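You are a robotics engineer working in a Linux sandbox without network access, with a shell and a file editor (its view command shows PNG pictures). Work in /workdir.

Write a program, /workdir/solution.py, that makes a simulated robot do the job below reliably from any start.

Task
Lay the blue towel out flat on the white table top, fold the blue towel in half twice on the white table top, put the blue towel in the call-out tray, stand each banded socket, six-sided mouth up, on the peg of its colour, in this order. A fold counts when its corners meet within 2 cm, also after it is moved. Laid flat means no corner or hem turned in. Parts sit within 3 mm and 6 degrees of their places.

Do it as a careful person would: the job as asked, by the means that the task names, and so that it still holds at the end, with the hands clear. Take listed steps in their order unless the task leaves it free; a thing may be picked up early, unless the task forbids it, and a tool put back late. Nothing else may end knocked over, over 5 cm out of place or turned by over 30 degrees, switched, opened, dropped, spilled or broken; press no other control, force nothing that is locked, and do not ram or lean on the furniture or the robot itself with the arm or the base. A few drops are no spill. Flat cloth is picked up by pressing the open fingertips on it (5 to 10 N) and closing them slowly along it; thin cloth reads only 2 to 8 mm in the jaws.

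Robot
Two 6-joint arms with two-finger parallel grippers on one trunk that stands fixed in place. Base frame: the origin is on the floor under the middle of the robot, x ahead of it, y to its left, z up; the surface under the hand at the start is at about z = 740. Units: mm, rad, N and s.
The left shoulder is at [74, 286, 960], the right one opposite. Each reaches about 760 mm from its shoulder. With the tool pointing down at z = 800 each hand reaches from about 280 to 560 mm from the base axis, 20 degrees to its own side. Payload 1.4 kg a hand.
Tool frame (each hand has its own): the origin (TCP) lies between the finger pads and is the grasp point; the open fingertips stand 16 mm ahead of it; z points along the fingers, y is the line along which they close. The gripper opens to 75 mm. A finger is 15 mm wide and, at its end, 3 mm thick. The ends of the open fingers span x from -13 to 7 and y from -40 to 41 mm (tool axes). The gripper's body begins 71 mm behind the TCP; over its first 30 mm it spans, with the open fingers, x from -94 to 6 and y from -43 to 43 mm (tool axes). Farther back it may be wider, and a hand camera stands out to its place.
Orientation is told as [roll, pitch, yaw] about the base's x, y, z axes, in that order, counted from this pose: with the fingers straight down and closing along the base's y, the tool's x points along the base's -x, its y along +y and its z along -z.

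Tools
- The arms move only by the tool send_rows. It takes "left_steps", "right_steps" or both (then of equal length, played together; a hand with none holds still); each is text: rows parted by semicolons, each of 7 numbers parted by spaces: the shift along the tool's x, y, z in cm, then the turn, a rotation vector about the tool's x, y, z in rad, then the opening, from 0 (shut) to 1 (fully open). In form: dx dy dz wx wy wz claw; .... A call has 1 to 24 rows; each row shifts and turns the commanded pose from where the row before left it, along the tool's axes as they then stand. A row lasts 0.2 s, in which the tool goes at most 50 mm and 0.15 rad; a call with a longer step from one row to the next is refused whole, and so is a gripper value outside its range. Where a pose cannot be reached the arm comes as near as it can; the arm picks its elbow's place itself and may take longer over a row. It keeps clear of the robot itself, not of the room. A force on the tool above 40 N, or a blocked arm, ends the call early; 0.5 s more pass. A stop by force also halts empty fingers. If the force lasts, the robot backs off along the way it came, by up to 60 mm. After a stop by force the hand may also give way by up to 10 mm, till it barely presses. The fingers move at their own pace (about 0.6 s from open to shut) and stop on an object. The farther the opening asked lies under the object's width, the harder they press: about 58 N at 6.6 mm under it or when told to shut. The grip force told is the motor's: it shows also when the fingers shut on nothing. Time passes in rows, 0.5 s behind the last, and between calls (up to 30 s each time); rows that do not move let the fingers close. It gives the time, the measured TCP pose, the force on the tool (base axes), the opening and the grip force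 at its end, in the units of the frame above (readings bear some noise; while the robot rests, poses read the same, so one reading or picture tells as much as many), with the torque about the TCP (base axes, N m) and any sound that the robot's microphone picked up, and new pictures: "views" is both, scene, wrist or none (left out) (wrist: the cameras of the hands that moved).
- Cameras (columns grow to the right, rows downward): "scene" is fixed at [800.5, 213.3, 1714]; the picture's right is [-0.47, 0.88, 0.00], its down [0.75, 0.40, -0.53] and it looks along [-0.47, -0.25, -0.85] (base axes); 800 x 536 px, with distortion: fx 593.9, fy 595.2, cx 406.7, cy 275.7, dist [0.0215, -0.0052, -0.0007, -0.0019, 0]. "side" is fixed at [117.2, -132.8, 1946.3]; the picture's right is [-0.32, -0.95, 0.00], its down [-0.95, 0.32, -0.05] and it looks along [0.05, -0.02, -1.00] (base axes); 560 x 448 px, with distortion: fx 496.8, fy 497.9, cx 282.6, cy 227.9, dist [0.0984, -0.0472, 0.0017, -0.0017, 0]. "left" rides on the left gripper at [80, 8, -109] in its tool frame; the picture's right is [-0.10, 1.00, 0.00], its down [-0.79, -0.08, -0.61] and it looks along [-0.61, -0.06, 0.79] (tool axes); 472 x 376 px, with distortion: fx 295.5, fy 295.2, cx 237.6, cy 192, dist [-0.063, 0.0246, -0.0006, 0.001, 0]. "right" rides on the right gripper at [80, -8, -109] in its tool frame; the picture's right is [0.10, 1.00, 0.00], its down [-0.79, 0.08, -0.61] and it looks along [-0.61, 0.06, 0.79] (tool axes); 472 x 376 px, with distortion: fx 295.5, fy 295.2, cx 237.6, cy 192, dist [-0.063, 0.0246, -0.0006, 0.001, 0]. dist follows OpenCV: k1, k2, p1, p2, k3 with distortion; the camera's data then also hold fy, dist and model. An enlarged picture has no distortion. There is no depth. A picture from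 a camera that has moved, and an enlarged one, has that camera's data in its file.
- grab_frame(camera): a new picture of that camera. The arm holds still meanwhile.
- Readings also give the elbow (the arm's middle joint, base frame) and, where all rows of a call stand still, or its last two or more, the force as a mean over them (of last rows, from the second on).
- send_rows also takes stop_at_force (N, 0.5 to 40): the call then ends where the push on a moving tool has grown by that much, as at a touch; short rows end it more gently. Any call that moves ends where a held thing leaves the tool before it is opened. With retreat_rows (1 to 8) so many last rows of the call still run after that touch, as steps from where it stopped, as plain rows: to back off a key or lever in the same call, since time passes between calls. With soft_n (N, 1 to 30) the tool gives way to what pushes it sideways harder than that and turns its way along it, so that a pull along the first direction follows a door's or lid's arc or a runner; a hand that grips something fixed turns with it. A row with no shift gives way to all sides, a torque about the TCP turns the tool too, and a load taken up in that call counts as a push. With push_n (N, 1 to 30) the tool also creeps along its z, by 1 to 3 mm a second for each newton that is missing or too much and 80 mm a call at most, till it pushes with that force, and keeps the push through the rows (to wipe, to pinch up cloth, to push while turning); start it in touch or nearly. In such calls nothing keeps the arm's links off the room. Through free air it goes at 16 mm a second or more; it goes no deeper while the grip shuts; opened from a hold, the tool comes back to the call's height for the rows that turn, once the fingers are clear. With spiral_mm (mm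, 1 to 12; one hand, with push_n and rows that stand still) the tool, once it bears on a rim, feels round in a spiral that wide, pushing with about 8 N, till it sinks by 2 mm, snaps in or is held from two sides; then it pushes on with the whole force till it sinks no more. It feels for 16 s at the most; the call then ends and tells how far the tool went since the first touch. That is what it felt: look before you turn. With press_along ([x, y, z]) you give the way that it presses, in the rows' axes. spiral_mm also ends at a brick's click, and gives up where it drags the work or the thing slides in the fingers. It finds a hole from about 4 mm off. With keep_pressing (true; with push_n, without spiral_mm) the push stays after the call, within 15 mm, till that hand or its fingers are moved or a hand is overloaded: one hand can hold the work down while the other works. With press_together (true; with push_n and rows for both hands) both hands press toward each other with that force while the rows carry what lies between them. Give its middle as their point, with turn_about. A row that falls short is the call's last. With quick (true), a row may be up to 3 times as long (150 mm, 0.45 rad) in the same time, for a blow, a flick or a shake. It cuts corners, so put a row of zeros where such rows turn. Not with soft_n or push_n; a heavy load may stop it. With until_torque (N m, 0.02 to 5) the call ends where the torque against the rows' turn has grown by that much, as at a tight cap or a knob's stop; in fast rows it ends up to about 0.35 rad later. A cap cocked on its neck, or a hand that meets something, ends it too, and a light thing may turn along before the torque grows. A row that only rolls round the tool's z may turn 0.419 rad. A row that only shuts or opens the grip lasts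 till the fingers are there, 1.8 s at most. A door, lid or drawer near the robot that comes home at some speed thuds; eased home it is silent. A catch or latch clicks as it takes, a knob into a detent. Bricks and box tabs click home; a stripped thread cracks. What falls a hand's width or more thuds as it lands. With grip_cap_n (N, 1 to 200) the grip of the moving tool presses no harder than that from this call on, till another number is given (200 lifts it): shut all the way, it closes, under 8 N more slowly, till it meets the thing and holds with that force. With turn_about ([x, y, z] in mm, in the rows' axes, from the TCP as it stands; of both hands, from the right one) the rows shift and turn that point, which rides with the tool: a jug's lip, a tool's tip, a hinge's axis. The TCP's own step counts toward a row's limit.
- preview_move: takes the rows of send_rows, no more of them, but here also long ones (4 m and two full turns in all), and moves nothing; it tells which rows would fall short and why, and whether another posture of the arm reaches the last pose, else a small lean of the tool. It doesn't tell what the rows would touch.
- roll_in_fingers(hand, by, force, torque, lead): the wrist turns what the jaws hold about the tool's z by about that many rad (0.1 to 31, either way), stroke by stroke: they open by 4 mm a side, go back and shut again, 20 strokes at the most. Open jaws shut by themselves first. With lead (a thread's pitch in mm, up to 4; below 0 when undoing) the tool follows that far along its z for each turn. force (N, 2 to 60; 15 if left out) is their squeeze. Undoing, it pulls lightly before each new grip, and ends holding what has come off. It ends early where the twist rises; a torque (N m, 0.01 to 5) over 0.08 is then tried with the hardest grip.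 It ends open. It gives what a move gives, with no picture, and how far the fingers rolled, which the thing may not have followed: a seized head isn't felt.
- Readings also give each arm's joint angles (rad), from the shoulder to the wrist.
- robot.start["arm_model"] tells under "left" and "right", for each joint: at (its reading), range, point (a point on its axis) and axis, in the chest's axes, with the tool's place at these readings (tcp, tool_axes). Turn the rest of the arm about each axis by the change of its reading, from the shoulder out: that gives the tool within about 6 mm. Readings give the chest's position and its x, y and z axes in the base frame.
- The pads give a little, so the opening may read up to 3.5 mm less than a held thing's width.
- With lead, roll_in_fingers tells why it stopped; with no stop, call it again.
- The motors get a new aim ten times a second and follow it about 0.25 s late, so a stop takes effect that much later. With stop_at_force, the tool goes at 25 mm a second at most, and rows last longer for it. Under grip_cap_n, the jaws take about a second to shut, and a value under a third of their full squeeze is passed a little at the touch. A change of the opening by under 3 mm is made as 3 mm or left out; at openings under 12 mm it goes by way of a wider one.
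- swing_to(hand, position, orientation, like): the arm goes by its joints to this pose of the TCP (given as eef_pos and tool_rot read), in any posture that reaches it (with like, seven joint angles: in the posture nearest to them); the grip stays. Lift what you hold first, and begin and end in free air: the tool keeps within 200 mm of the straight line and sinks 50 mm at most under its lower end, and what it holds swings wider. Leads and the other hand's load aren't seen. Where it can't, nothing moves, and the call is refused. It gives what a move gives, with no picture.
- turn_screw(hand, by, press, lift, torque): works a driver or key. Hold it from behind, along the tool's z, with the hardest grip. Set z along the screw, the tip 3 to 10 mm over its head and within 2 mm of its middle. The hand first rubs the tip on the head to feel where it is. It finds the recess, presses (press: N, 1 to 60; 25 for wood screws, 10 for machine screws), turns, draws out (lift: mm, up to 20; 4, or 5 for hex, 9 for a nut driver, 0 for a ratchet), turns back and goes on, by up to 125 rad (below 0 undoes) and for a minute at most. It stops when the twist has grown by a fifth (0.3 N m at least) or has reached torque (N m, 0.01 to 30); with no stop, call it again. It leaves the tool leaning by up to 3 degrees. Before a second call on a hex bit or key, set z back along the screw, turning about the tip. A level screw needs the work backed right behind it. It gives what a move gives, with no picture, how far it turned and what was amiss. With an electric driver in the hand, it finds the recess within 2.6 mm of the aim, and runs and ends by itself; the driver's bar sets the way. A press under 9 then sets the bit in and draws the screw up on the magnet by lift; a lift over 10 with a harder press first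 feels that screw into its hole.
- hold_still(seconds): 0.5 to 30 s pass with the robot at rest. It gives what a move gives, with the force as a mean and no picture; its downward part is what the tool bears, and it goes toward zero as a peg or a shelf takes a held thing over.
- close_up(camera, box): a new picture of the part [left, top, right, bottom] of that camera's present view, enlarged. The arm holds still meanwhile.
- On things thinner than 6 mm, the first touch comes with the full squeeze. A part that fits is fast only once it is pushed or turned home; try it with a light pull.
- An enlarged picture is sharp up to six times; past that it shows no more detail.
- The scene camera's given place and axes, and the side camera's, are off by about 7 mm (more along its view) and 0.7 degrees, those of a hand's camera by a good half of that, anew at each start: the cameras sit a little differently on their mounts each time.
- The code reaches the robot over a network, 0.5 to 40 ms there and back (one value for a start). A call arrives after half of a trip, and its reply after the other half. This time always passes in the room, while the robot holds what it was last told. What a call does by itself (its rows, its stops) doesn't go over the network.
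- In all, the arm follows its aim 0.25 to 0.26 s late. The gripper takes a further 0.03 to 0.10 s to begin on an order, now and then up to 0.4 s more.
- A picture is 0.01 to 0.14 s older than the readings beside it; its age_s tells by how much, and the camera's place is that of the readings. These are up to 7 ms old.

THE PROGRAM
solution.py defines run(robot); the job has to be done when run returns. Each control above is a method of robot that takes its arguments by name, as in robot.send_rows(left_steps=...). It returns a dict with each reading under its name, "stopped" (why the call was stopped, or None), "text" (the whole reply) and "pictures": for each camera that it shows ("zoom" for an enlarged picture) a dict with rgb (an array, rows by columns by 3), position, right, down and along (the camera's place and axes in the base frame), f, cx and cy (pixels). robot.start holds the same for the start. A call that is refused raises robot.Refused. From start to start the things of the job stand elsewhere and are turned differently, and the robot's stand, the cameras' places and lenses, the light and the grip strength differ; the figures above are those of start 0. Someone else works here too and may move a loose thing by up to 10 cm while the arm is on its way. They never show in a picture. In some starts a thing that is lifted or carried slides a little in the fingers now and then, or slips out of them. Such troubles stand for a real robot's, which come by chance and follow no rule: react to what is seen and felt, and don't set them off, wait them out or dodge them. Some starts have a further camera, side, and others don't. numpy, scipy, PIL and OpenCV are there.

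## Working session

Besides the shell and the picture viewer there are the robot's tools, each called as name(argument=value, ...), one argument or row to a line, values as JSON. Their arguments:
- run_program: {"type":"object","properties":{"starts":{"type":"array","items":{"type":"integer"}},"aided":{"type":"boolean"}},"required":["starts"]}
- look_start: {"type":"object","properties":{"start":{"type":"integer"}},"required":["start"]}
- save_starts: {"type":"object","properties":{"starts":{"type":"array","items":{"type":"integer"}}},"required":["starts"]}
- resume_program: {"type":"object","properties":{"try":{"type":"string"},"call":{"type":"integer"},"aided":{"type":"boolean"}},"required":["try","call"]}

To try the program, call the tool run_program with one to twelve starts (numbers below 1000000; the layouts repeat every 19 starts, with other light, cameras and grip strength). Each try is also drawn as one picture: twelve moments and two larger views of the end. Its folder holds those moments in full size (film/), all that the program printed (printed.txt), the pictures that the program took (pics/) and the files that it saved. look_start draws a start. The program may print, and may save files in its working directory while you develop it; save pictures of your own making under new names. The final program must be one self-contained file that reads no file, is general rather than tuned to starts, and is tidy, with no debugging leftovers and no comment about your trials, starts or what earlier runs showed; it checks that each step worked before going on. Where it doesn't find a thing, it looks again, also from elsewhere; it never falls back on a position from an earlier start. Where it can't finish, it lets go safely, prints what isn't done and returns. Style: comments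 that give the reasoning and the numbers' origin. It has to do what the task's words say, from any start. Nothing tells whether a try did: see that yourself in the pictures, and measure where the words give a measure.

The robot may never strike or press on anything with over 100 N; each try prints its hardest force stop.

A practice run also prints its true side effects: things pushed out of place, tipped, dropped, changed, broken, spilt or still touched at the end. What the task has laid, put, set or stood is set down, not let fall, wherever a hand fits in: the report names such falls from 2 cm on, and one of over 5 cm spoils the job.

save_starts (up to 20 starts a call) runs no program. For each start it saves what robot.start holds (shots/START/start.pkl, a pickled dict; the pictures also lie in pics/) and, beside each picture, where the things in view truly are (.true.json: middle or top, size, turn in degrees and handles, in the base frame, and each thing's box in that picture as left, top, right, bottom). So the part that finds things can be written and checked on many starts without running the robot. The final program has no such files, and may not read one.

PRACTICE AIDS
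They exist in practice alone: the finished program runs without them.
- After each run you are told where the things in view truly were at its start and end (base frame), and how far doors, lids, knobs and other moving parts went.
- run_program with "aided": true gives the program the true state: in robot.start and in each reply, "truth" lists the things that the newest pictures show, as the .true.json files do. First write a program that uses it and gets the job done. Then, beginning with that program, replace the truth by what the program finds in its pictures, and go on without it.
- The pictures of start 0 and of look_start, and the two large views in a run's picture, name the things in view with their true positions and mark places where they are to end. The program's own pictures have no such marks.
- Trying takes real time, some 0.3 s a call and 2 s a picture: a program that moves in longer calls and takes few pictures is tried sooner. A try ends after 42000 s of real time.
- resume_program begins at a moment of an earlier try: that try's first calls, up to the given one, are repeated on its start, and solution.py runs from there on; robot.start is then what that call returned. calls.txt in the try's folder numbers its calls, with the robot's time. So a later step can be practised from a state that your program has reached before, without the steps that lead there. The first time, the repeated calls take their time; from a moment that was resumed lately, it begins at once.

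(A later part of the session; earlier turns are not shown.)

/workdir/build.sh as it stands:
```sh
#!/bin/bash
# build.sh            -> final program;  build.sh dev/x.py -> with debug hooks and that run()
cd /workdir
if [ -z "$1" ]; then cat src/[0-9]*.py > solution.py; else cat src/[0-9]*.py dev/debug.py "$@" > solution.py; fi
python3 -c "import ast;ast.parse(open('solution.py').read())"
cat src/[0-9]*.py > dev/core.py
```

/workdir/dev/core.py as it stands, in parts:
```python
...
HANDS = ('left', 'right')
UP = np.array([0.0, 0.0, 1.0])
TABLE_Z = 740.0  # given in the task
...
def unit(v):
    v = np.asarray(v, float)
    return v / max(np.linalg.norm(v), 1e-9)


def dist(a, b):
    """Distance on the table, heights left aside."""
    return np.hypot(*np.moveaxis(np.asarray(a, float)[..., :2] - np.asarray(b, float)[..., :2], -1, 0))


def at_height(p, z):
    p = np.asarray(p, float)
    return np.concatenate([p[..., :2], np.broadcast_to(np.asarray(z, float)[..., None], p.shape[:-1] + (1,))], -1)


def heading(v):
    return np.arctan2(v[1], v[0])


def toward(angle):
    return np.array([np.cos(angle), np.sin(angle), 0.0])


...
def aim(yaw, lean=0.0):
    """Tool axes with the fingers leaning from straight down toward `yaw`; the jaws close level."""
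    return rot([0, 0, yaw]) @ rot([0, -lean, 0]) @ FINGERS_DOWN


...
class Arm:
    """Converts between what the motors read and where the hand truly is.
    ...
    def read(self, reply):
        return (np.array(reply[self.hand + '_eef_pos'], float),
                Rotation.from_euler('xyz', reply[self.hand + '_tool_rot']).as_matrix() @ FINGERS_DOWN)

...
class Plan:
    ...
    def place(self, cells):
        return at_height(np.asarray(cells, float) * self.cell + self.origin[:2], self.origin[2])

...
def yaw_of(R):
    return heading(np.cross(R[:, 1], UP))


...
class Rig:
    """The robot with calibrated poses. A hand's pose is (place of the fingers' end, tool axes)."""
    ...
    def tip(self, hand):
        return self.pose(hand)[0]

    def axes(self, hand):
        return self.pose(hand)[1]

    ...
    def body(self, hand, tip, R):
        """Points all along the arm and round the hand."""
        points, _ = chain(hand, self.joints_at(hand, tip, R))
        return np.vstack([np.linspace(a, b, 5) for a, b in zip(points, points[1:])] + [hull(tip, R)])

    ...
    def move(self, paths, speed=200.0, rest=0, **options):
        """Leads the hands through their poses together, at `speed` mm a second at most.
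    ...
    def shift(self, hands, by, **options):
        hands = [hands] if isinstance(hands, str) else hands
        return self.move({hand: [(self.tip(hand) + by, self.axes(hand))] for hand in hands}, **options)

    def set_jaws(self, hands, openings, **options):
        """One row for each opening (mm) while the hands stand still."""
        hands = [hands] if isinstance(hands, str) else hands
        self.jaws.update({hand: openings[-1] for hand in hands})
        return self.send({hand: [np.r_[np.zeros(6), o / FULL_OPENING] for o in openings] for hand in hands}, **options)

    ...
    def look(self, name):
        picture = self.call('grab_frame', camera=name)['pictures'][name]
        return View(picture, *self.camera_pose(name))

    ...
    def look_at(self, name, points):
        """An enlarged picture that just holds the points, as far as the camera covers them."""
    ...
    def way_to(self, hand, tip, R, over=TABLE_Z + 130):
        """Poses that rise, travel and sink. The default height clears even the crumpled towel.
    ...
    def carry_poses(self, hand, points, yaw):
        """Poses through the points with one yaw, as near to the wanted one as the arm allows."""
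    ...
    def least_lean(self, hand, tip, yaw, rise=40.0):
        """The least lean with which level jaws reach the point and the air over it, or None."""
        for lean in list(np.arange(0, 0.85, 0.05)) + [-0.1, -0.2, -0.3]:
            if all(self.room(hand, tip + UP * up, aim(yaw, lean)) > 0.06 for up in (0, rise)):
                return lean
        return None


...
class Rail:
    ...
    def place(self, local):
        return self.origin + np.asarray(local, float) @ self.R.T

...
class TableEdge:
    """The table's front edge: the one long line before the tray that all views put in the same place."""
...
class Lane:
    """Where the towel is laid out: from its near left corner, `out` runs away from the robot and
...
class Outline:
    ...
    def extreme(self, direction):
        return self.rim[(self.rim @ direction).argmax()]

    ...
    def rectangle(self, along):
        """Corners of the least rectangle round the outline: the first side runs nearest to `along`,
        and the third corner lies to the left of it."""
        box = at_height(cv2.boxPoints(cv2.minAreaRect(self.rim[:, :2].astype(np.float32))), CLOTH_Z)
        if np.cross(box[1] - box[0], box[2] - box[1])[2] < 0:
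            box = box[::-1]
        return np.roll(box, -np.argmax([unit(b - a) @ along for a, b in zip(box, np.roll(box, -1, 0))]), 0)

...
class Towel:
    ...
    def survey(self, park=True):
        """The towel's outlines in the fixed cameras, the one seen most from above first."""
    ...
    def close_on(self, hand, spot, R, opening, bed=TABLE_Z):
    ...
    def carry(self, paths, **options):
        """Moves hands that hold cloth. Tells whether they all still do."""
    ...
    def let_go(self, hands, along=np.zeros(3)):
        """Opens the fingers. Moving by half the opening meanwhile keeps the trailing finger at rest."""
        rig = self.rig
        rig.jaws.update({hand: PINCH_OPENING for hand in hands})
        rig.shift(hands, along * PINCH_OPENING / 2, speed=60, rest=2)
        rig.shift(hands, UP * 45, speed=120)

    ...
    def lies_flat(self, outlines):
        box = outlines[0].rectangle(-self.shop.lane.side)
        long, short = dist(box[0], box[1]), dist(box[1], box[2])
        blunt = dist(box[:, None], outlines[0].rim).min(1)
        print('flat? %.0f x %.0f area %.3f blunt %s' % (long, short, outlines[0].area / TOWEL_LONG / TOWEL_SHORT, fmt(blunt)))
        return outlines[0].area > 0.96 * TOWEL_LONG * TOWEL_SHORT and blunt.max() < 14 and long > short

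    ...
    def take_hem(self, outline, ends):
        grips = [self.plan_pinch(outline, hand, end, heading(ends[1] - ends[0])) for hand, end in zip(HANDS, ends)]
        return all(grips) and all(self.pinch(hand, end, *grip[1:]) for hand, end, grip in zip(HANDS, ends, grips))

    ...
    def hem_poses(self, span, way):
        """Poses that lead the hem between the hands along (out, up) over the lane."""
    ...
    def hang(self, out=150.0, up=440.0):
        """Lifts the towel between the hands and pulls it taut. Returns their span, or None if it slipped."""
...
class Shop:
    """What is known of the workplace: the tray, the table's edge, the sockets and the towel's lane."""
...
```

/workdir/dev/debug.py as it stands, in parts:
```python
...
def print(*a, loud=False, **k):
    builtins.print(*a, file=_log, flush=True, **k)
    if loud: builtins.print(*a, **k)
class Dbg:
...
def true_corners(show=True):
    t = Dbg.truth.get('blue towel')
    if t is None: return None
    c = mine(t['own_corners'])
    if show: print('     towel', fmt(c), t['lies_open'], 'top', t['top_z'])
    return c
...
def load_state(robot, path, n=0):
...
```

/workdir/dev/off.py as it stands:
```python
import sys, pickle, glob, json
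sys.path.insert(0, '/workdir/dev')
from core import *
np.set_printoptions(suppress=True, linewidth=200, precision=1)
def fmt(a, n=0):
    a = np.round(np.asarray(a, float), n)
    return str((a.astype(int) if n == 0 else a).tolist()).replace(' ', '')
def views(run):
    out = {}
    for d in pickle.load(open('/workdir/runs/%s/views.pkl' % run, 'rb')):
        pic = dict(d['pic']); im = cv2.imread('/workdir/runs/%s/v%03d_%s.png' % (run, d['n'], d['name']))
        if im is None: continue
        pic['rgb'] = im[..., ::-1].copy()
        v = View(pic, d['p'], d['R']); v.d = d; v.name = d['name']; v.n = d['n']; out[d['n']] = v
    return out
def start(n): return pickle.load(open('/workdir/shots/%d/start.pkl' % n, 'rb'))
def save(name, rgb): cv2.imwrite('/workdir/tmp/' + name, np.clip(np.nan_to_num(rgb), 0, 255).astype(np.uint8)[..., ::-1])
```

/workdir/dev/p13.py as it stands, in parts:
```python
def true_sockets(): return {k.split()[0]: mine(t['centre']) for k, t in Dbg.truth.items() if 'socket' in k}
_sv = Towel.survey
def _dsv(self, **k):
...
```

View /workdir/tmp/a.png

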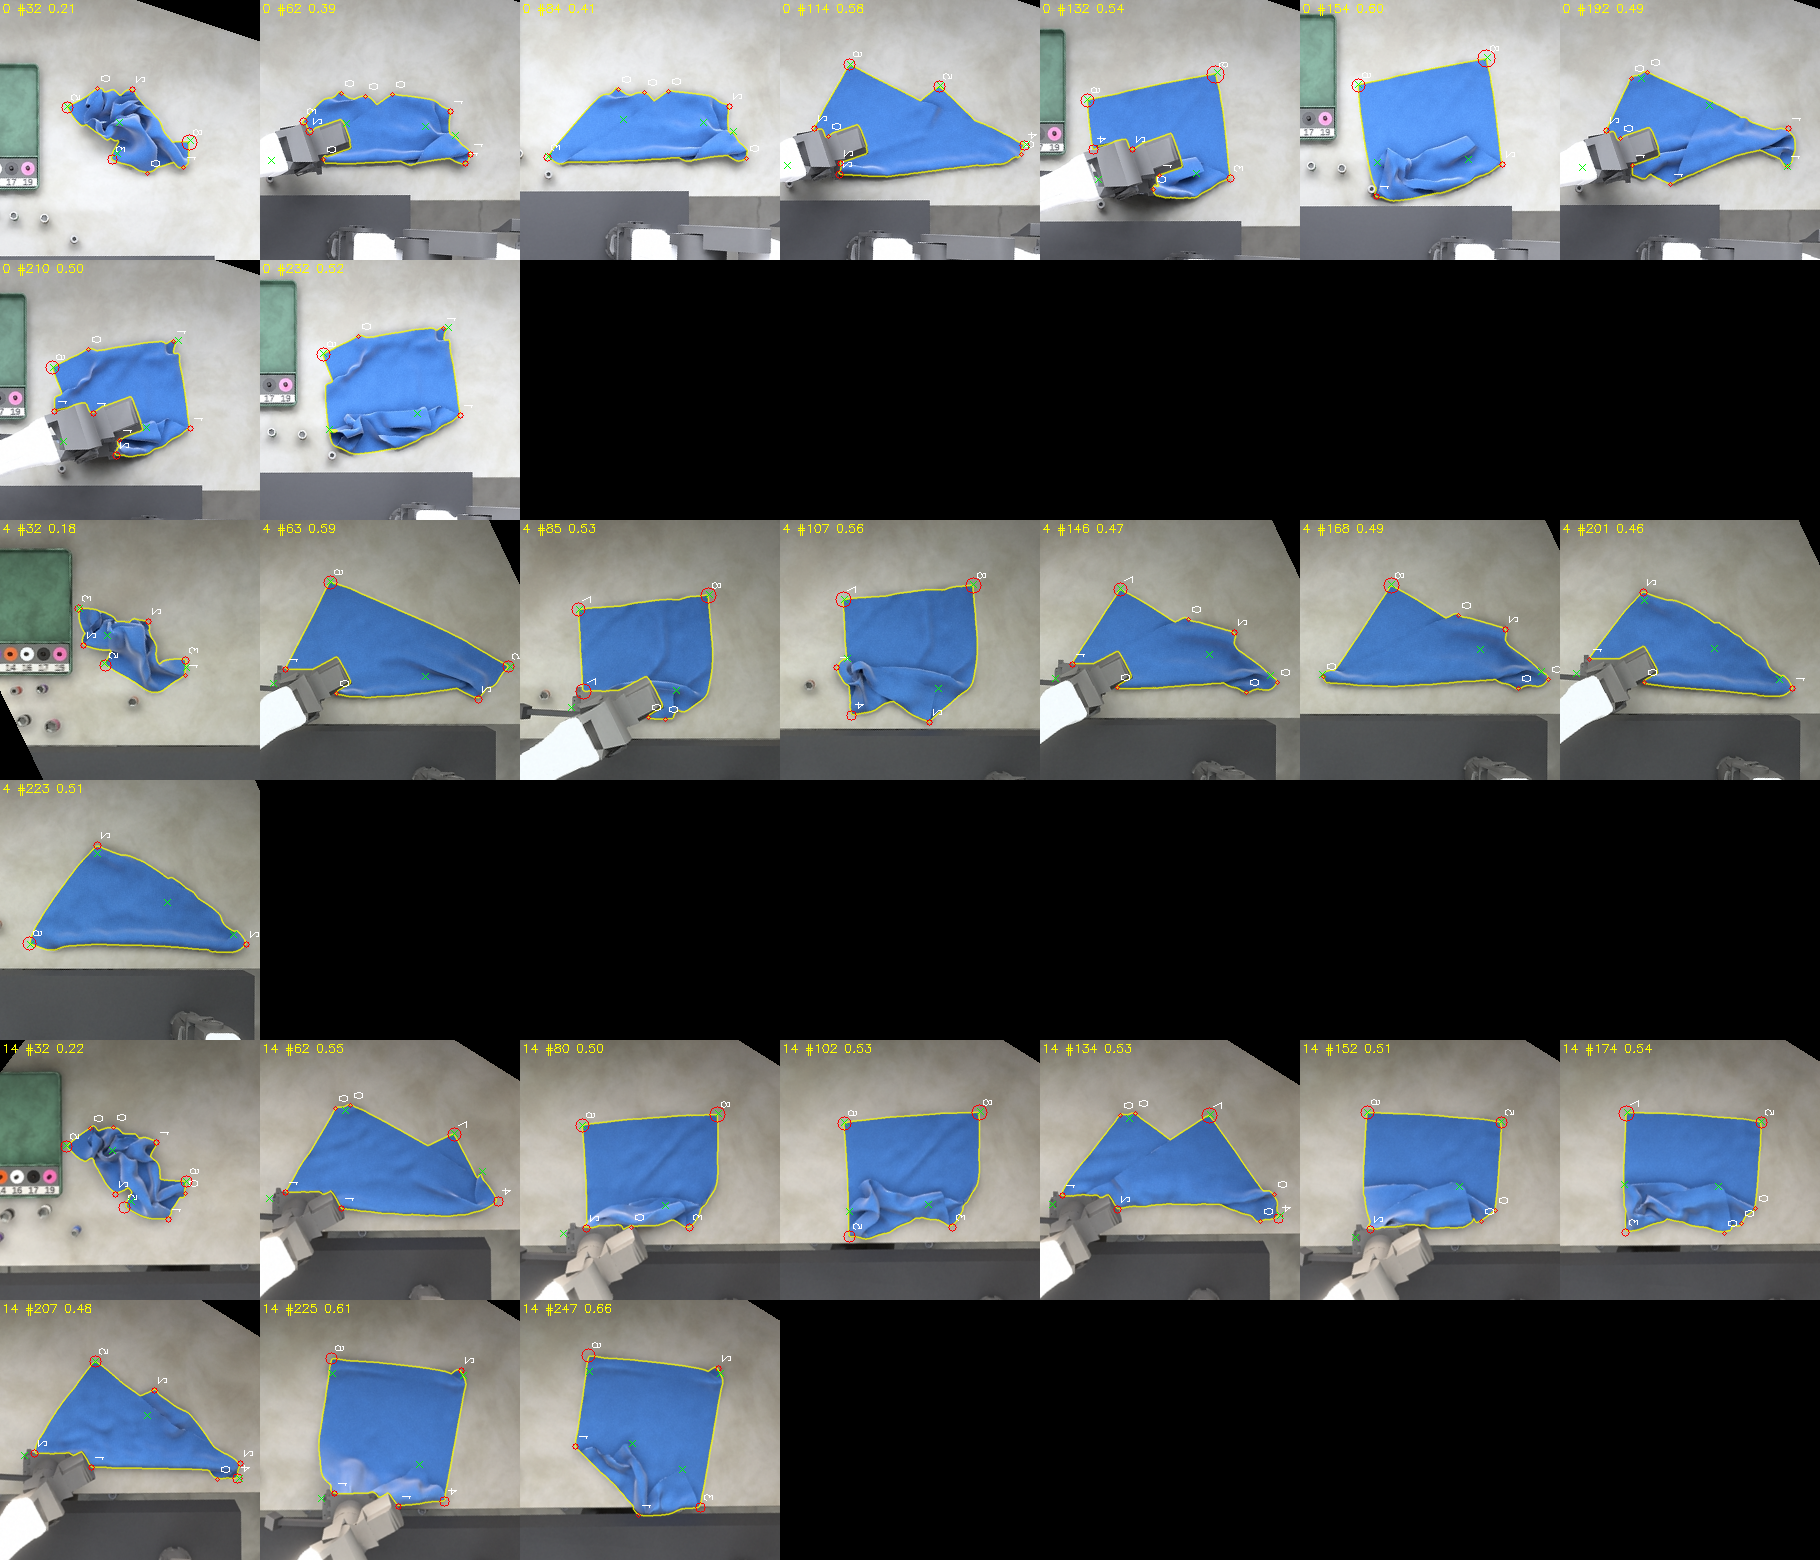

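```bash
cd /workdir && grep -E '^  #(7[5-9]|80|15[89]|16[0-2]|17[0-2]) ' runs/017_start17/log.txt | cut -c1-150; cd dev; cat > t10.py <<'E'
from off import *
def rig_of(run):
    s = pickle.load(open('/workdir/runs/%s/state.pkl' % run, 'rb'))
    rig = Rig.__new__(Rig); rig.arms = {}
    for h in HANDS:
        a = Arm.__new__(Arm); a.hand = h; a.error, a.mount = s['arms'][h]; rig.arms[h] = a
    rig.ground = lambda p: TABLE_Z
    return rig, s
if __name__ == '__main__':
  for run in ['017_start%d' % k for k in (0, 2, 4, 14, 11)]:
    rig, s = rig_of(run)
    for n, v in views(run).items():
        if v.name == 'right' and n > 40:
            P = v.d['poses']; L, R = (rig.body(h, *P[h]) for h in HANDS)
            D = np.linalg.norm(L[:, None] - R, axis=-1); i, j = np.unravel_index(D.argmin(), D.shape)
            if D.min() < 200: print(run, n, 'L', fmt(P['left'][0]), 'yaw %.1f lean %.1f' % (yaw_of(P['left'][1]), np.arccos(-P['left'][1][2, 2])), 'R', fmt(P['right'][0]), 'yaw %.1f lean %.1f' % (yaw_of(P['right'][1]), np.arccos(-P['right'][1][2, 2])), 'gap %.0f' % D.min(), i, j)
E
python3 t10.py; python3 -c "
import pickle;s=pickle.load(open('/workdir/shots/0/start.pkl','rb'));print(s['arm_model'].keys(), s['arm_model']['left'].keys()); print(s['text'][:600])"
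```

```text
  #75 t165 r12 r [344,-557,1179] F[-1,6,-4] o2.2 g55 
  #77 t171 r24 l [447,-160,819] F[-7,7,0] o1.9 g55 | r [440,-559,823] F[-8,10,-1] o2.2 g55 
  #78 t172 r2 l [481,-159,787] F[-7,5,0] o1.9 g55 | r [475,-559,789] F[-6,9,0] o2.2 g55 
  #79 t173 r3 l [492,-126,762] F[-4,3,8] o47.4 g0 | r [476,-558,756] F[-1,0,0] o48.1 g0 
  #80 t174 r2 l [478,-111,762] F[-14,13,0] o47.7 g0 | r [476,-558,762] F[0,0,0] o48.1 g0 
  #158 t366 r12 r [340,-555,1080] F[-3,9,-5] o2.2 g55 
  #160 t371 r24 l [475,-154,785] F[-8,5,0] o3.7 g12 | r [478,-556,786] F[-9,9,0] o2.2 g54 
  #161 t372 r3 l [488,-130,768] F[-3,3,10] o48.5 g0 | r [489,-561,772] F[-2,2,2] o48.5 g0 
  #162 t373 r2 l [467,-105,774] F[-14,14,0] o48.5 g0 | r [487,-559,795] F[0,0,-3] o48.5 g0 
  #170 t392 r7 l [346,-136,806] F[-6,8,0] o75.1 g0 
  #172 t393 r3 l [350,-141,748] F[-8,8,23] o47.7 g0 
017_start0 64 L [242,-177,755] yaw -1.5 lean 0.1 R [361,-329,872] yaw -0.7 lean 0.0 gap 24 31 42
017_start0 71 L [242,-177,755] yaw -1.5 lean 0.1 R [363,-328,870] yaw -0.7 lean 0.0 gap 25 31 42
017_start0 116 L [241,-172,753] yaw -1.5 lean 0.1 R [437,-308,810] yaw -0.5 lean 0.0 gap 73 23 40
017_start0 134 L [244,-173,884] yaw -1.5 lean 0.2 R [411,-219,881] yaw 0.1 lean 0.0 gap 23 22 40
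017_start0 141 L [244,-173,884] yaw -1.5 lean 0.2 R [411,-218,880] yaw 0.1 lean 0.0 gap 23 22 40
017_start0 194 L [244,-176,754] yaw -1.5 lean 0.1 R [429,-304,810] yaw -0.5 lean 0.0 gap 59 30 40
017_start0 212 L [245,-173,883] yaw -1.5 lean 0.2 R [411,-217,876] yaw 0.1 lean 0.0 gap 22 22 40
017_start0 219 L [245,-173,883] yaw -1.5 lean 0.2 R [410,-218,870] yaw 0.1 lean 0.0 gap 22 22 40
017_start2 66 L [247,-7,753] yaw -1.6 lean 0.0 R [399,-163,834] yaw -0.7 lean 0.0 gap 33 31 41
017_start2 73 L [247,-7,753] yaw -1.6 lean 0.0 R [397,-164,835] yaw -0.7 lean 0.0 gap 33 31 41
017_start2 144 L [253,-11,751] yaw -1.6 lean 0.0 R [318,-377,806] yaw -1.3 lean 0.0 gap 181 23 42
017_start2 171 L [420,-38,753] yaw -1.8 lean 0.0 R [331,-366,806] yaw -1.8 lean 0.0 gap 156 21 40
017_start4 65 L [260,-7,751] yaw -1.6 lean 0.0 R [458,-140,806] yaw -0.5 lean 0.0 gap 65 30 40
017_start4 87 L [259,4,884] yaw -1.6 lean 0.0 R [434,-136,888] yaw -0.2 lean 0.0 gap 31 23 42
017_start4 94 L [259,4,884] yaw -1.6 lean 0.0 R [439,-51,869] yaw -0.0 lean 0.0 gap 34 23 41
017_start4 148 L [259,-9,751] yaw -1.6 lean 0.0 R [425,-156,830] yaw -0.6 lean 0.0 gap 43 31 41
017_start4 155 L [259,-9,751] yaw -1.6 lean 0.0 R [427,-158,827] yaw -0.6 lean 0.0 gap 44 31 41
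017_start4 203 L [261,-11,751] yaw -1.6 lean 0.0 R [411,-154,844] yaw -0.6 lean 0.0 gap 30 31 40
017_start4 210 L [260,-10,751] yaw -1.6 lean 0.0 R [412,-156,843] yaw -0.6 lean 0.0 gap 32 31 40
017_start14 64 L [238,-9,752] yaw -1.6 lean 0.0 R [401,-145,808] yaw -0.6 lean 0.0 gap 34 30 40
017_start14 82 L [244,-4,884] yaw -1.6 lean 0.0 R [409,-54,878] yaw -0.0 lean 0.0 gap 29 23 40
017_start14 89 L [244,-3,885] yaw -1.6 lean 0.0 R [408,-54,863] yaw -0.0 lean 0.0 gap 25 22 40
017_start14 136 L [240,-5,752] yaw -1.6 lean 0.0 R [392,-157,810] yaw -0.7 lean 0.0 gap 34 30 40
017_start14 154 L [242,0,884] yaw -1.6 lean 0.0 R [430,-48,877] yaw 0.0 lean 0.1 gap 41 23 41
017_start14 161 L [242,0,884] yaw -1.6 lean 0.0 R [430,-48,862] yaw 0.0 lean 0.1 gap 39 23 41
017_start14 209 L [241,-10,751] yaw -1.6 lean 0.0 R [414,-157,805] yaw -0.6 lean 0.0 gap 47 30 40
017_start14 227 L [239,-6,884] yaw -1.6 lean 0.0 R [458,-58,878] yaw 0.0 lean 0.1 gap 57 23 41
017_start14 234 L [239,-6,884] yaw -1.6 lean 0.0 R [459,-57,864] yaw 0.0 lean 0.1 gap 58 23 41
017_start11 72 L [239,-8,753] yaw -1.6 lean 0.0 R [345,-286,807] yaw -1.1 lean 0.0 gap 105 30 42
dict_keys(['left', 'right']) dict_keys(['at', 'range', 'point', 'axis', 'slides', 'tcp', 'tool_axes'])
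clock: 0.0
left_eef_pos: [272.0, 33.9, 957.1]
left_tool_rot: [0.0, -0.005, -0.002]
left_force: [0.5, -0.3, -0.7]
left_wrist_torque: [-0.02, -0.01, 0.02]
left_opening: 75.0
left_gripper_force: 0.1
left_joint angles: [0.806, 0.374, 0.0, 1.471, 1.293, 1.574, 0.805]
left_elbow: [140.1, 216.0, 1205.9]
right_eef_pos: [367.9, -327.9, 957.0]
right_tool_rot: [0.004, -0.002, 0.003]
right_force: [-0.5, 0.4, 0.2]
right_wrist_torque: [0.02, 0.0, 0.01]
right_opening: 75.0
right_gripper_force: 0.1
right_joint angles: [-0.08, 0.311, 0.0, 1.557, 1.272, 1.567, -0.084]
right_elbow: [160.1, -308.0, 1210.9]
chest 
```

```bash
cd /workdir && cat >> dev/debug.py <<'E'
def restore(robot):
    """Claims the first queued experiment whose moment matches the clock."""
    import glob, os
    for f in sorted(glob.glob('/workdir/tmp/queue/*.pkl')):
        q = pickle.load(open(f, 'rb'))
        t = float(open('/workdir/runs/%s/calls.txt' % q['run']).read().split('\n')[q['call'] - 1].split()[1])
        if abs(t - robot.start['clock']) < 0.11:
            try: os.rename(f, f + '.done')
            except OSError: continue
            break
    else: raise SystemExit('nothing queued')
    rig, cal, s = load_state(robot, '/workdir/runs/%s/state.pkl' % q['run'], q['call'])
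    shop = Shop.__new__(Shop); shop.rig, shop.rail = rig, cal.rail; rig.ground = shop.ground
    shop.edge = TableEdge.__new__(TableEdge); vars(shop.edge).update(s['edge'])
    shop.lane = Lane.__new__(Lane); vars(shop.lane).update(s['lane']); shop.sockets = s['sockets']
    print('EXP', q, loud=True)
    return rig, shop, q
E
mkdir -p tmp/queue; cat > dev/q.py <<'E'
"""q.py RUN CALL "k=v,..." ... : queue experiments"""
import sys, pickle, time
for i, a in enumerate(sys.argv[3:] or ['']):
    pickle.dump(dict(run=sys.argv[1], call=int(sys.argv[2]), **eval('dict(%s)' % a)), open('/workdir/tmp/queue/%.3f_%d.pkl' % (time.time(), i), 'wb'))
E
cat > dev/p14.py <<'E'
def snap(t, what):
    rig = t.rig
    print('SNAP', what, Dbg.n + 1)
    rig.look_at('scene', [t.shop.lane.place(o, s, u) for o in (0, 350) for s in (-20, 440) for u in (0, 150)]); true_corners()
def drag(t, outline, ends, by, force=5.0):
    rig, lane = t.rig, t.shop.lane
    R = {}
    for hand, end in zip(HANDS, ends):
        spot = end + 14 * lane.out + (1 if hand == 'left' else -1) * 16 * lane.side
        yaw = heading(lane.side)
        R[hand] = aim(yaw, rig.least_lean(hand, spot, yaw))
        rig.jaws[hand] = 10.0
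        rig.move({hand: rig.way_to(hand, at_height(spot, TABLE_Z + 10), R[hand])}, speed=200)
    for hand in HANDS:
        rig.set_jaws(hand, [10] * 8, push_n=force, press_along=(R[hand].T @ -UP).tolist())
    rig.shift(HANDS, by, speed=60, push_n=force)
    rig.shift(HANDS, UP * 50)
def run(robot):
    rig, shop, q = restore(robot); t = Towel(shop); lane = shop.lane
    o = t.survey()
    ends = [o[0].extreme(-lane.out + way * lane.side) for way in (-1, 1)]
    print('took', t.take_hem(o[0], ends))
    span = t.hang(up=300)
    path = [(400, 275), (400, 255), (280, 205), (130, 60), (q.get('end', 50), 60)]
    t.carry(t.hem_poses(span - 6, path[:3]), speed=130); snap(t, 'touched')
    t.carry(t.hem_poses(span - 6, path[3:]), speed=130); snap(t, 'low'); rig.look('left'); rig.look('right')
    t.carry(t.hem_poses(span - 6, [(q.get('end', 50) + q['back'], 6)]), speed=60); snap(t, 'down'); rig.look('left'); rig.look('right')
    rig.set_jaws(HANDS, [20, 35, 48, 48]); snap(t, 'open'); rig.look('left'); rig.look('right')
    rig.shift(HANDS, UP * 60)
    o = t.survey(); t.lies_flat(o)
    ends = [o[0].extreme(-lane.out + way * lane.side) for way in (-1, 1)]
    drag(t, o[0], ends, -35 * lane.out)
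    o = t.survey(); t.lies_flat(o)
E
./build.sh dev/p14.py; python3 dev/q.py 017_start11 90 back=20
```

```text
(no output)
```

resume_program(
  try="017_start11",
  call=90,
  aided=true,
)

```text
start 11: the program ran to its end; ended at 268 s after 51 calls; force stops 0; side effects: none; picture: runs/018_start11/film.png
truly, at the start (base frame, mm): blue towel middle [380.0, 81.0, 762.0], its own corners [[442.0, 212.0, 750.0], [391.0, 98.0, 741.0], [326.0, -54.0, 742.0], [319.0, 144.0, 741.0]], 26% lying open; white table top top [500.0, -170.0, 740.0], turned 90.0 degrees; call-out tray top [479.0, 380.0, 744.0], turned -90.0 degrees; red banded socket middle [186.0, 226.0, 755.0], turned 98.0 degrees; blue banded socket middle [188.0, 301.0, 755.0], turned -37.0 degrees; green banded socket middle [267.0, 415.0, 755.0], turned -116.0 degrees; yellow banded socket middle [253.0, 507.0, 755.0], turned -16.0 degrees; purple banded socket middle [233.0, 207.0, 755.0], turned -58.0 degrees; orange banded socket middle [184.0, 567.0, 755.0], turned -99.0 degrees; white banded socket middle [208.0, 497.0, 755.0], turned -42.0 degrees; black banded socket middle [271.0, 333.0, 755.0], turned -57.0 degrees; pink banded socket middle [261.0, 458.0, 755.0], turned -102.0 degrees; call-out tray middle [445.0, 380.0, 754.0], turned -90.0 degrees
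truly, at the end (base frame, mm): blue towel middle [331.0, -233.0, 742.0], its own corners [[455.0, -12.0, 741.0], [207.0, -30.0, 741.0], [247.0, -451.0, 741.0], [464.0, -445.0, 741.0]], 78% lying open; white table top top [500.0, -170.0, 740.0], turned 90.0 degrees; call-out tray top [479.0, 380.0, 744.0], turned -90.0 degrees; red banded socket middle [186.0, 226.0, 755.0], turned 98.0 degrees; blue banded socket middle [188.0, 301.0, 755.0], turned -37.0 degrees; green banded socket middle [267.0, 415.0, 755.0], turned -116.0 degrees; yellow banded socket middle [253.0, 507.0, 755.0], turned -16.0 degrees; purple banded socket middle [233.0, 207.0, 755.0], turned -58.0 degrees; orange banded socket middle [184.0, 567.0, 755.0], turned -99.0 degrees; white banded socket middle [208.0, 497.0, 755.0], turned -42.0 degrees; black banded socket middle [271.0, 333.0, 755.0], turned -57.0 degrees; pink banded socket middle [261.0, 458.0, 755.0], turned -102.0 degrees; guide plate middle [276.0, 725.0, 748.0], turned -90.0 degrees; folded orange t-shirt middle [371.0, -739.0, 769.0], turned -89.0 degrees; folded orange t-shirt middle [388.0, -734.0, 749.0], turned -91.0 degrees
EXP {'run': '017_start11', 'call': 90, 'back': 20}
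```

```bash
cd /workdir; grep -A1 -E 'SNAP|survey|span|flat' runs/018_start11/log.txt | grep -v '^--' | cut -c1-130; ls runs/018_start11/*.png | tr '\n' ' ' | sed 's/runs.018_start11.//g'; cat dev/m.py
```

```text
span 426.47320702170185
     towel [[339,-21,810],[332,-21,1026],[350,-456,1037],[343,-445,817]] 0.07 top 1072.0
SNAP touched 113
     towel [[527,-11,741],[465,-10,931],[485,-445,941],[518,-436,741]] 0.21 top 976.0
SNAP low 115
     towel [[455,-4,741],[235,-9,782],[254,-448,790],[469,-435,741]] 0.75 top 825.0
SNAP down 119
     towel [[455,-4,741],[244,-11,741],[275,-447,741],[469,-435,741]] 0.71 top 773.0
SNAP open 123
     towel [[452,-6,741],[231,-27,741],[273,-452,742],[473,-435,741]] 0.74 top 767.0
flat? 437 x 222 area 0.736 blunt [13,7,11,13]
  #131 t249 r24 l [284,80,889] F[-1,2,-3] o10.3 g0 
flat? 437 x 247 area 0.776 blunt [18,8,11,16]
film.png v091_scene.png v092_side.png v095_left.png v102_right.png v111_scene.png v113_scene.png v115_scene.png v116_left.png v117_right.png v119_scene.png v120_left.png v121_right.png v123_scene.png v124_left.png v125_right.png v129_scene.png v130_side.png v140_scene.png v141_side.png #!/usr/bin/env python3
"""montage: m.py out cols width files..."""
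import sys, os
from PIL import Image, ImageDraw
out, cols, w = sys.argv[1], int(sys.argv[2]), int(sys.argv[3])
ims = [(f, Image.open(f).convert('RGB')) for f in sys.argv[4:]]
ims = [(f, i.resize((w, int(i.height * w / i.width)), Image.LANCZOS)) for f, i in ims]
rows = [ims[k:k + cols] for k in range(0, len(ims), cols)]
H = [max(i.height for _, i in r) for r in rows]
W = Image.new('RGB', (w * cols, sum(H))); d = ImageDraw.Draw(W); y = 0
for r, h in zip(rows, H):
    for k, (f, i) in enumerate(r):
        W.paste(i, (k * w, y)); t = os.path.basename(f)[:-4]
        d.rectangle([k * w, y, k * w + 6 * len(t) + 4, y + 11], fill=(0, 0, 0)); d.text((k * w + 2, y), t, fill=(255, 255, 0))
    y += h
W.save(out)
```

```bash
cd /workdir/runs/018_start11 && python3 ../../dev/m.py ../../tmp/a.png 4 440 v113_scene.png v115_scene.png v116_left.png v117_right.png v140_scene.png v119_scene.png v120_left.png v121_right.png v141_side.png v123_scene.png v124_left.png v125_right.png
```

```text
(no output)
```

View /workdir/tmp/a.png

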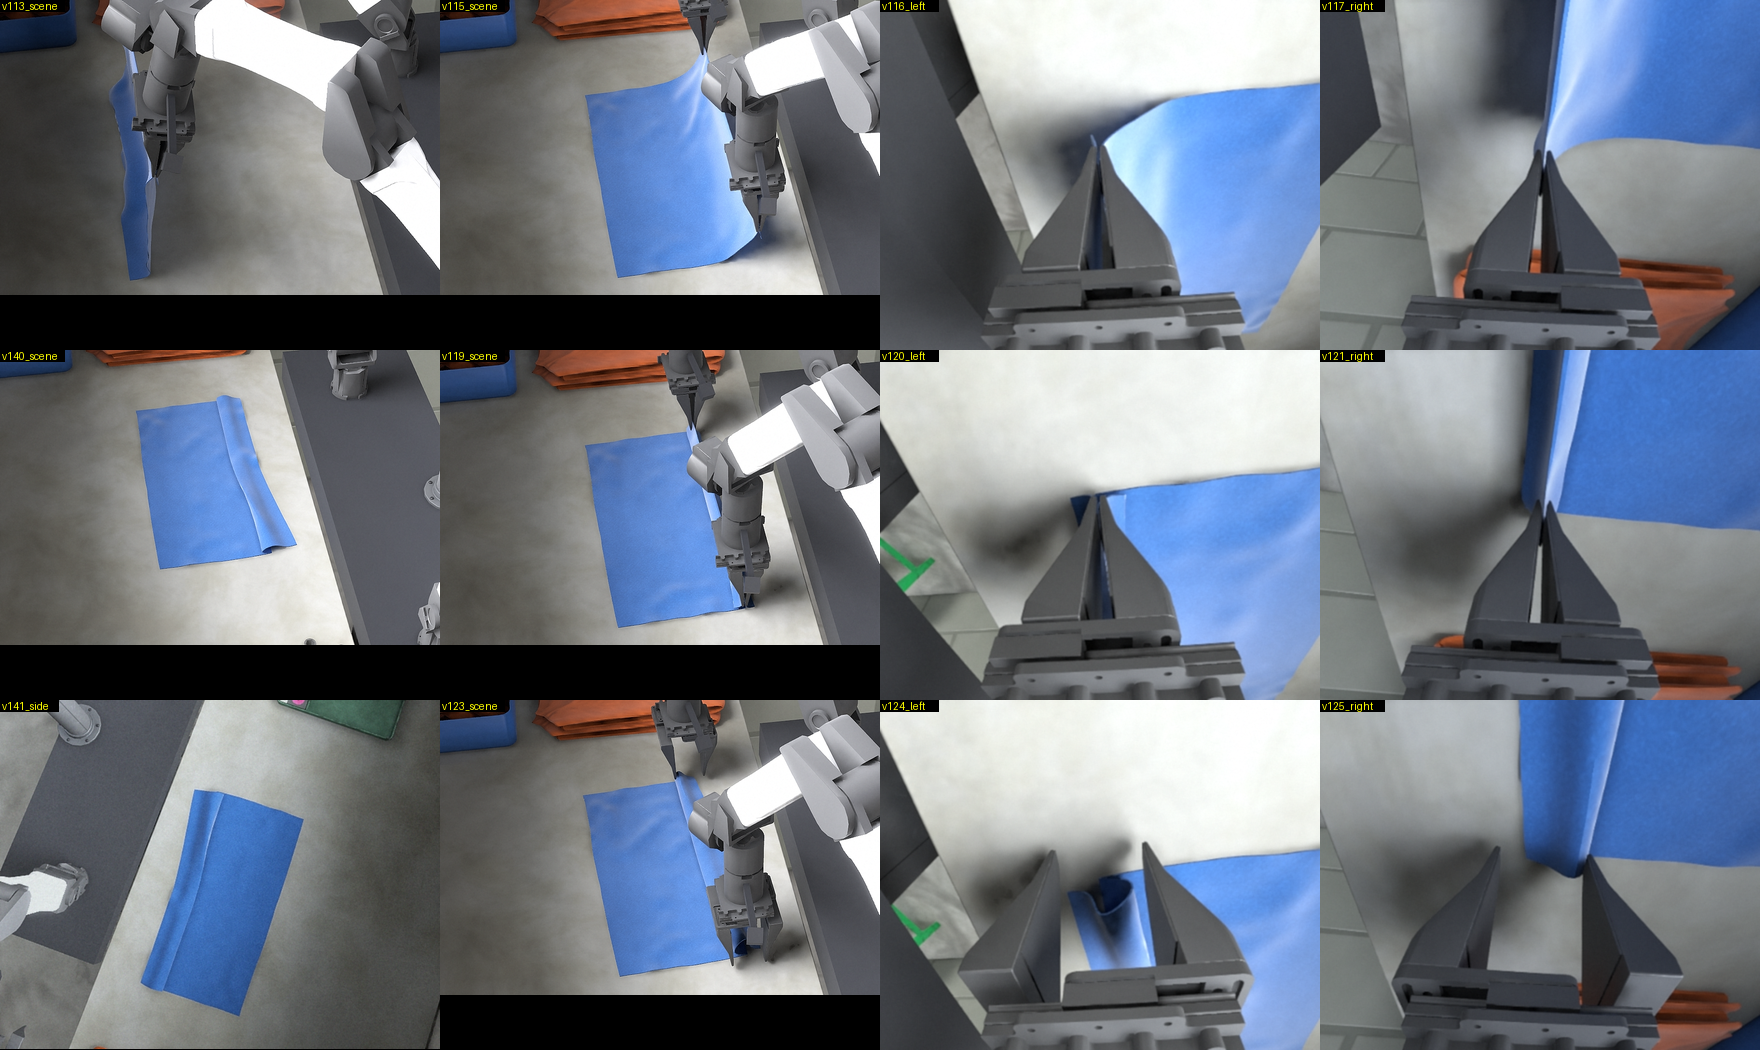

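```bash
cd /workdir && cat > dev/p15.py <<'E'
def snap(t, what):
    rig = t.rig
    print('SNAP', what, Dbg.n + 1)
    rig.look_at('scene', [t.shop.lane.place(o, s, u) for o in (0, 350) for s in (-20, 440) for u in (0, 150)]); true_corners()
def drag(t, outline, ends, by, force=5.0):
    rig, lane = t.rig, t.shop.lane
    R = {}; paths = {}
    for hand, end in zip(HANDS, ends):
        spot = end + 12 * lane.out + (1 if hand == 'left' else -1) * 14 * lane.side
        yaw = heading(lane.side)
        R[hand] = aim(yaw, rig.least_lean(hand, spot, yaw))
        rig.jaws[hand] = 0.0
        paths[hand] = rig.way_to(hand, at_height(spot, TABLE_Z + 10), R[hand])
    for hand in HANDS: rig.move({hand: paths[hand]}, speed=200)
    for hand in HANDS:
        rig.set_jaws(hand, [0] * 8, push_n=force, press_along=(R[hand].T @ -UP).tolist())
    rig.shift(HANDS, by, speed=60, push_n=force)
    rig.shift(HANDS, UP * 50)
def flatten(t, q):
    rig, lane = t.rig, t.shop.lane
    o = t.survey()
    ends = [o[0].extreme(-lane.out + way * lane.side) for way in (-1, 1)]
    print('took', t.take_hem(o[0], ends))
    span = t.hang(up=300)
    path = [(410, 275), (410, 255), (300, 205), (160, 60), (130, 55)]
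    t.carry(t.hem_poses(span - 6, path), speed=130)
    t.carry(t.hem_poses(span - 6, [(130 + q['back'], 8)]), speed=60)
    rig.set_jaws(HANDS, [20, 35, 48, 48])
    rig.shift(HANDS, UP * 60)
    o = t.survey(); t.lies_flat(o)
    ends = [o[0].extreme(-lane.out + way * lane.side) for way in (-1, 1)]
    drag(t, o[0], ends, -100 * lane.out)
    o = t.survey(); t.lies_flat(o)
    return o
def fold1(t, q, o):
    rig, lane = t.rig, t.shop.lane
    box = o[0].rectangle(lane.side)   # near left, near right, far right, far left
    print('box', fmt(box))
    mids = [(box[0] + box[3]) / 2, (box[1] + box[2]) / 2]; along = unit(mids[1] - mids[0]); yaw = heading(along)
    for hand, spot in zip(HANDS, (mids[0] + 14 * along, mids[1] - 14 * along)):
        R = aim(yaw, rig.least_lean(hand, spot, yaw)); rig.jaws[hand] = 48
        rig.move({hand: rig.way_to(hand, at_height(spot, TABLE_Z + 50), R)}, speed=240, rest=1)
        print('holds', t.close_on(hand, spot, R, 48))
    snap(t, 'pinched')
    t.carry({h: [(at_height(rig.tip(h), TABLE_Z + 170), rig.axes(h))] for h in HANDS}, speed=100); snap(t, 'lifted')
    span = dist(rig.tip('left'), rig.tip('right'))
    t.carry(t.hem_poses(span, [(280, 160), (280, 143), (200, 105), (110, 25), (70, 8)]), speed=100); snap(t, 'laid')
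    t.let_go(HANDS, -lane.out)
    o = t.survey(); t.lies_flat(o)
    return o
def fold2(t, q, o):
    rig, lane = t.rig, t.shop.lane
    box = o[0].rectangle(lane.side); print('box', fmt(box))
    spot = box.mean(0); yaw = heading(box[3] + box[2] - box[0] - box[1]); hand = 'right'
    R = aim(yaw, rig.least_lean(hand, spot, yaw)); rig.jaws[hand] = q.get('o2', 48)
    rig.move({hand: rig.way_to(hand, at_height(spot, TABLE_Z + 50), R)}, speed=240, rest=1)
    print('holds', t.close_on(hand, spot, R, q.get('o2', 48))); snap(t, 'pinched')
    t.carry({hand: [(at_height(rig.tip(hand), TABLE_Z + 230), R)]}, speed=100); snap(t, 'lifted')
    way = toward(yaw + np.pi / 2); p0 = spot - 120 * way
    t.carry({hand: rig.carry_poses(hand, [p0 + s * way + u * UP for s, u in [(0, 225), (0, 203), (80, 165), (230, 25), (270, 10)]], yaw)}, speed=100); snap(t, 'laid')
    t.let_go([hand], way)
    o = t.survey(); t.lies_flat(o)
    return o
def run(robot):
    rig, shop, q = restore(robot); t = Towel(shop); lane = shop.lane
    k = q.get('stage', 0)
    o = flatten(t, q) if k == 0 else t.survey()
    if k == 0 and o[0].area < 0.95 * 420 * 300: return
    if k <= 1: o = fold1(t, q, o)
    if k <= 2: o = fold2(t, q, o)
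E
./build.sh dev/p15.py; python3 dev/q.py 017_start11 90 back=12
```

```text
(no output)
```

resume_program(
  try="017_start11",
  call=90,
  aided=true,
)

```text
start 11: the program ran to its end; ended at 263 s after 41 calls; force stops 0; side effects: none; picture: runs/019_start11/film.png
truly, at the start (base frame, mm): blue towel middle [380.0, 81.0, 762.0], its own corners [[442.0, 212.0, 750.0], [391.0, 98.0, 741.0], [326.0, -54.0, 742.0], [319.0, 144.0, 741.0]], 26% lying open; white table top top [500.0, -170.0, 740.0], turned 90.0 degrees; call-out tray top [479.0, 380.0, 744.0], turned -90.0 degrees; red banded socket middle [186.0, 226.0, 755.0], turned 98.0 degrees; blue banded socket middle [188.0, 301.0, 755.0], turned -37.0 degrees; green banded socket middle [267.0, 415.0, 755.0], turned -116.0 degrees; yellow banded socket middle [253.0, 507.0, 755.0], turned -16.0 degrees; purple banded socket middle [233.0, 207.0, 755.0], turned -58.0 degrees; orange banded socket middle [184.0, 567.0, 755.0], turned -99.0 degrees; white banded socket middle [208.0, 497.0, 755.0], turned -42.0 degrees; black banded socket middle [271.0, 333.0, 755.0], turned -57.0 degrees; pink banded socket middle [261.0, 458.0, 755.0], turned -102.0 degrees; call-out tray middle [445.0, 380.0, 754.0], turned -90.0 degrees
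truly, at the end (base frame, mm): blue towel middle [343.0, -232.0, 743.0], its own corners [[491.0, -23.0, 741.0], [196.0, -22.0, 741.0], [263.0, -436.0, 750.0], [458.0, -457.0, 741.0]], 83% lying open; white table top top [500.0, -170.0, 740.0], turned 90.0 degrees; call-out tray top [479.0, 380.0, 744.0], turned -90.0 degrees; red banded socket middle [186.0, 226.0, 755.0], turned 98.0 degrees; blue banded socket middle [188.0, 301.0, 755.0], turned -37.0 degrees; green banded socket middle [267.0, 415.0, 755.0], turned -116.0 degrees; yellow banded socket middle [253.0, 507.0, 755.0], turned -16.0 degrees; purple banded socket middle [233.0, 207.0, 755.0], turned -58.0 degrees; orange banded socket middle [184.0, 567.0, 755.0], turned -99.0 degrees; white banded socket middle [208.0, 497.0, 755.0], turned -42.0 degrees; black banded socket middle [271.0, 333.0, 755.0], turned -57.0 degrees; pink banded socket middle [261.0, 458.0, 755.0], turned -102.0 degrees; guide plate middle [276.0, 725.0, 748.0], turned -90.0 degrees; folded orange t-shirt middle [371.0, -739.0, 769.0], turned -89.0 degrees; folded orange t-shirt middle [388.0, -734.0, 749.0], turned -91.0 degrees
EXP {'run': '017_start11', 'call': 90, 'back': 12}
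```

```bash
cd /workdir; cat > dev/lg.sh <<'E'
#!/bin/bash
grep -vE '^  #' /workdir/runs/$1/log.txt | cut -c1-${2:-110}; grep -E '^  #.*(stopped|ended)' /workdir/runs/$1/log.txt | cut -c1-190
E
chmod +x dev/lg.sh; dev/lg.sh 019_start11; cd runs/019_start11; python3 ../../dev/m.py ../../tmp/a.png 4 440 $(ls v*_scene.png | tail -n +3)
```

```text
EXP {'run': '017_start11', 'call': 90, 'back': 12}
took True
span 424.4509932816654
     towel [[342,-17,809],[333,-17,1025],[343,-452,1040],[343,-441,816]] 0.07 top 1072.0
flat? 434 x 281 area 0.837 blunt [21,5,12,71]
flat? 435 x 292 area 0.836 blunt [16,5,14,77]
```

View /workdir/tmp/a.png

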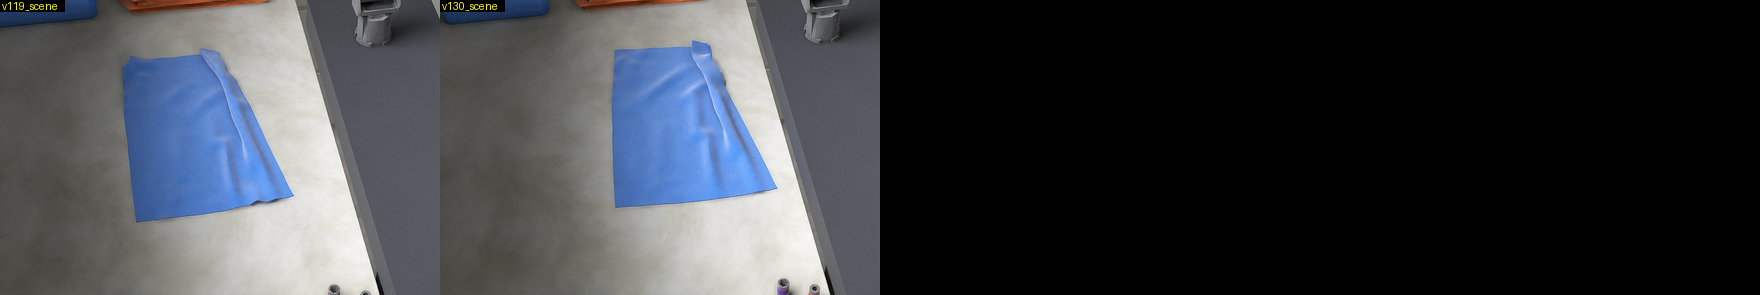

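```bash
cd /workdir && sed -i 's/^_sv = Towel.survey/_sv = Towel.survey/' dev/debug.py; grep -E '^  #(11[0-9]|12[0-9])' runs/019_start11/log.txt | cut -c1-130; cd dev; python3 - <<'E'
from off import *
for n,v in views('019_start11').items():
    if v.name=='side': print(n, fmt(v.d['corners']))
E
cd ../runs/019_start11;  python3 ../../dev/m.py ../../tmp/a.png 2 700 v120_side.png v131_side.png
```

```text
  #110 t220 r12 r [345,-444,1046] F[-3,5,-4] o2.4 g54 
  #112 t225 r24 l [376,-15,820] F[1,-3,2] o2.2 g54 | r [376,-438,820] F[4,1,-1] o2.2 g53 
  #113 t226 r3 l [328,-16,795] F[5,-9,-1] o2.2 g54 | r [328,-437,797] F[4,2,-2] o2.2 g54 
  #114 t228 r4 l [335,-14,751] F[-3,1,1] o2.2 g54 | r [337,-435,752] F[-2,4,2] o2.2 g54 
  #115 t230 r4 l [330,0,753] F[-2,2,1] o48.2 g0 | r [340,-445,750] F[1,0,0] o48.4 g0 
  #116 t230 r2 l [330,0,810] F[0,-1,0] o48.2 g0 | r [340,-445,808] F[1,-1,-2] o48.4 g0 
  #117 t236 r24 l [190,504,940] F[2,4,0] o75.0 g0 | r [118,-554,935] F[1,-5,0] o75.0 g0 
  #118 t238 r6 l [52,560,950] F[1,-3,-2] o75.0 g0 | r [52,-559,951] F[1,-1,0] o75.0 g0 
  #121 t243 r24 l [303,88,890] F[-1,2,-2] o0.0 g41 
  #122 t245 r7 l [274,-38,755] F[-1,3,2] o0.0 g42 
  #123 t248 r13 r [352,-420,754] F[-3,2,2] o0.0 g42 
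  #124 t250 r8 l [275,-38,741] F[1,-3,5] o0.0 g42 
  #125 t253 r8 r [352,-422,739] F[-1,0,3] o0.0 g42 
  #126 t255 r9 l [206,-37,743] F[23,5,12] o0.0 g42 | r [270,-421,737] F[3,2,13] o0.0 g42 
  #127 t256 r2 l [191,-39,784] F[2,0,-5] o0.0 g42 | r [256,-420,783] F[2,-2,-3] o0.0 g41 
  #128 t261 r24 l [183,478,937] F[3,3,1] o75.0 g0 | r [107,-541,933] F[0,4,-3] o75.0 g0 
  #129 t263 r6 l [47,561,959] F[0,4,1] o75.0 g0 | r [53,-561,951] F[0,-1,1] o75.0 g0 
92 [[491,-14,741],[304,0,741],[264,-428,741],[551,-416,742]]
120 [[540,-8,741],[257,-25,741],[347,-443,745],[522,-432,741]]
131 [[490,-22,741],[195,-19,741],[259,-434,750],[454,-456,741]]
```

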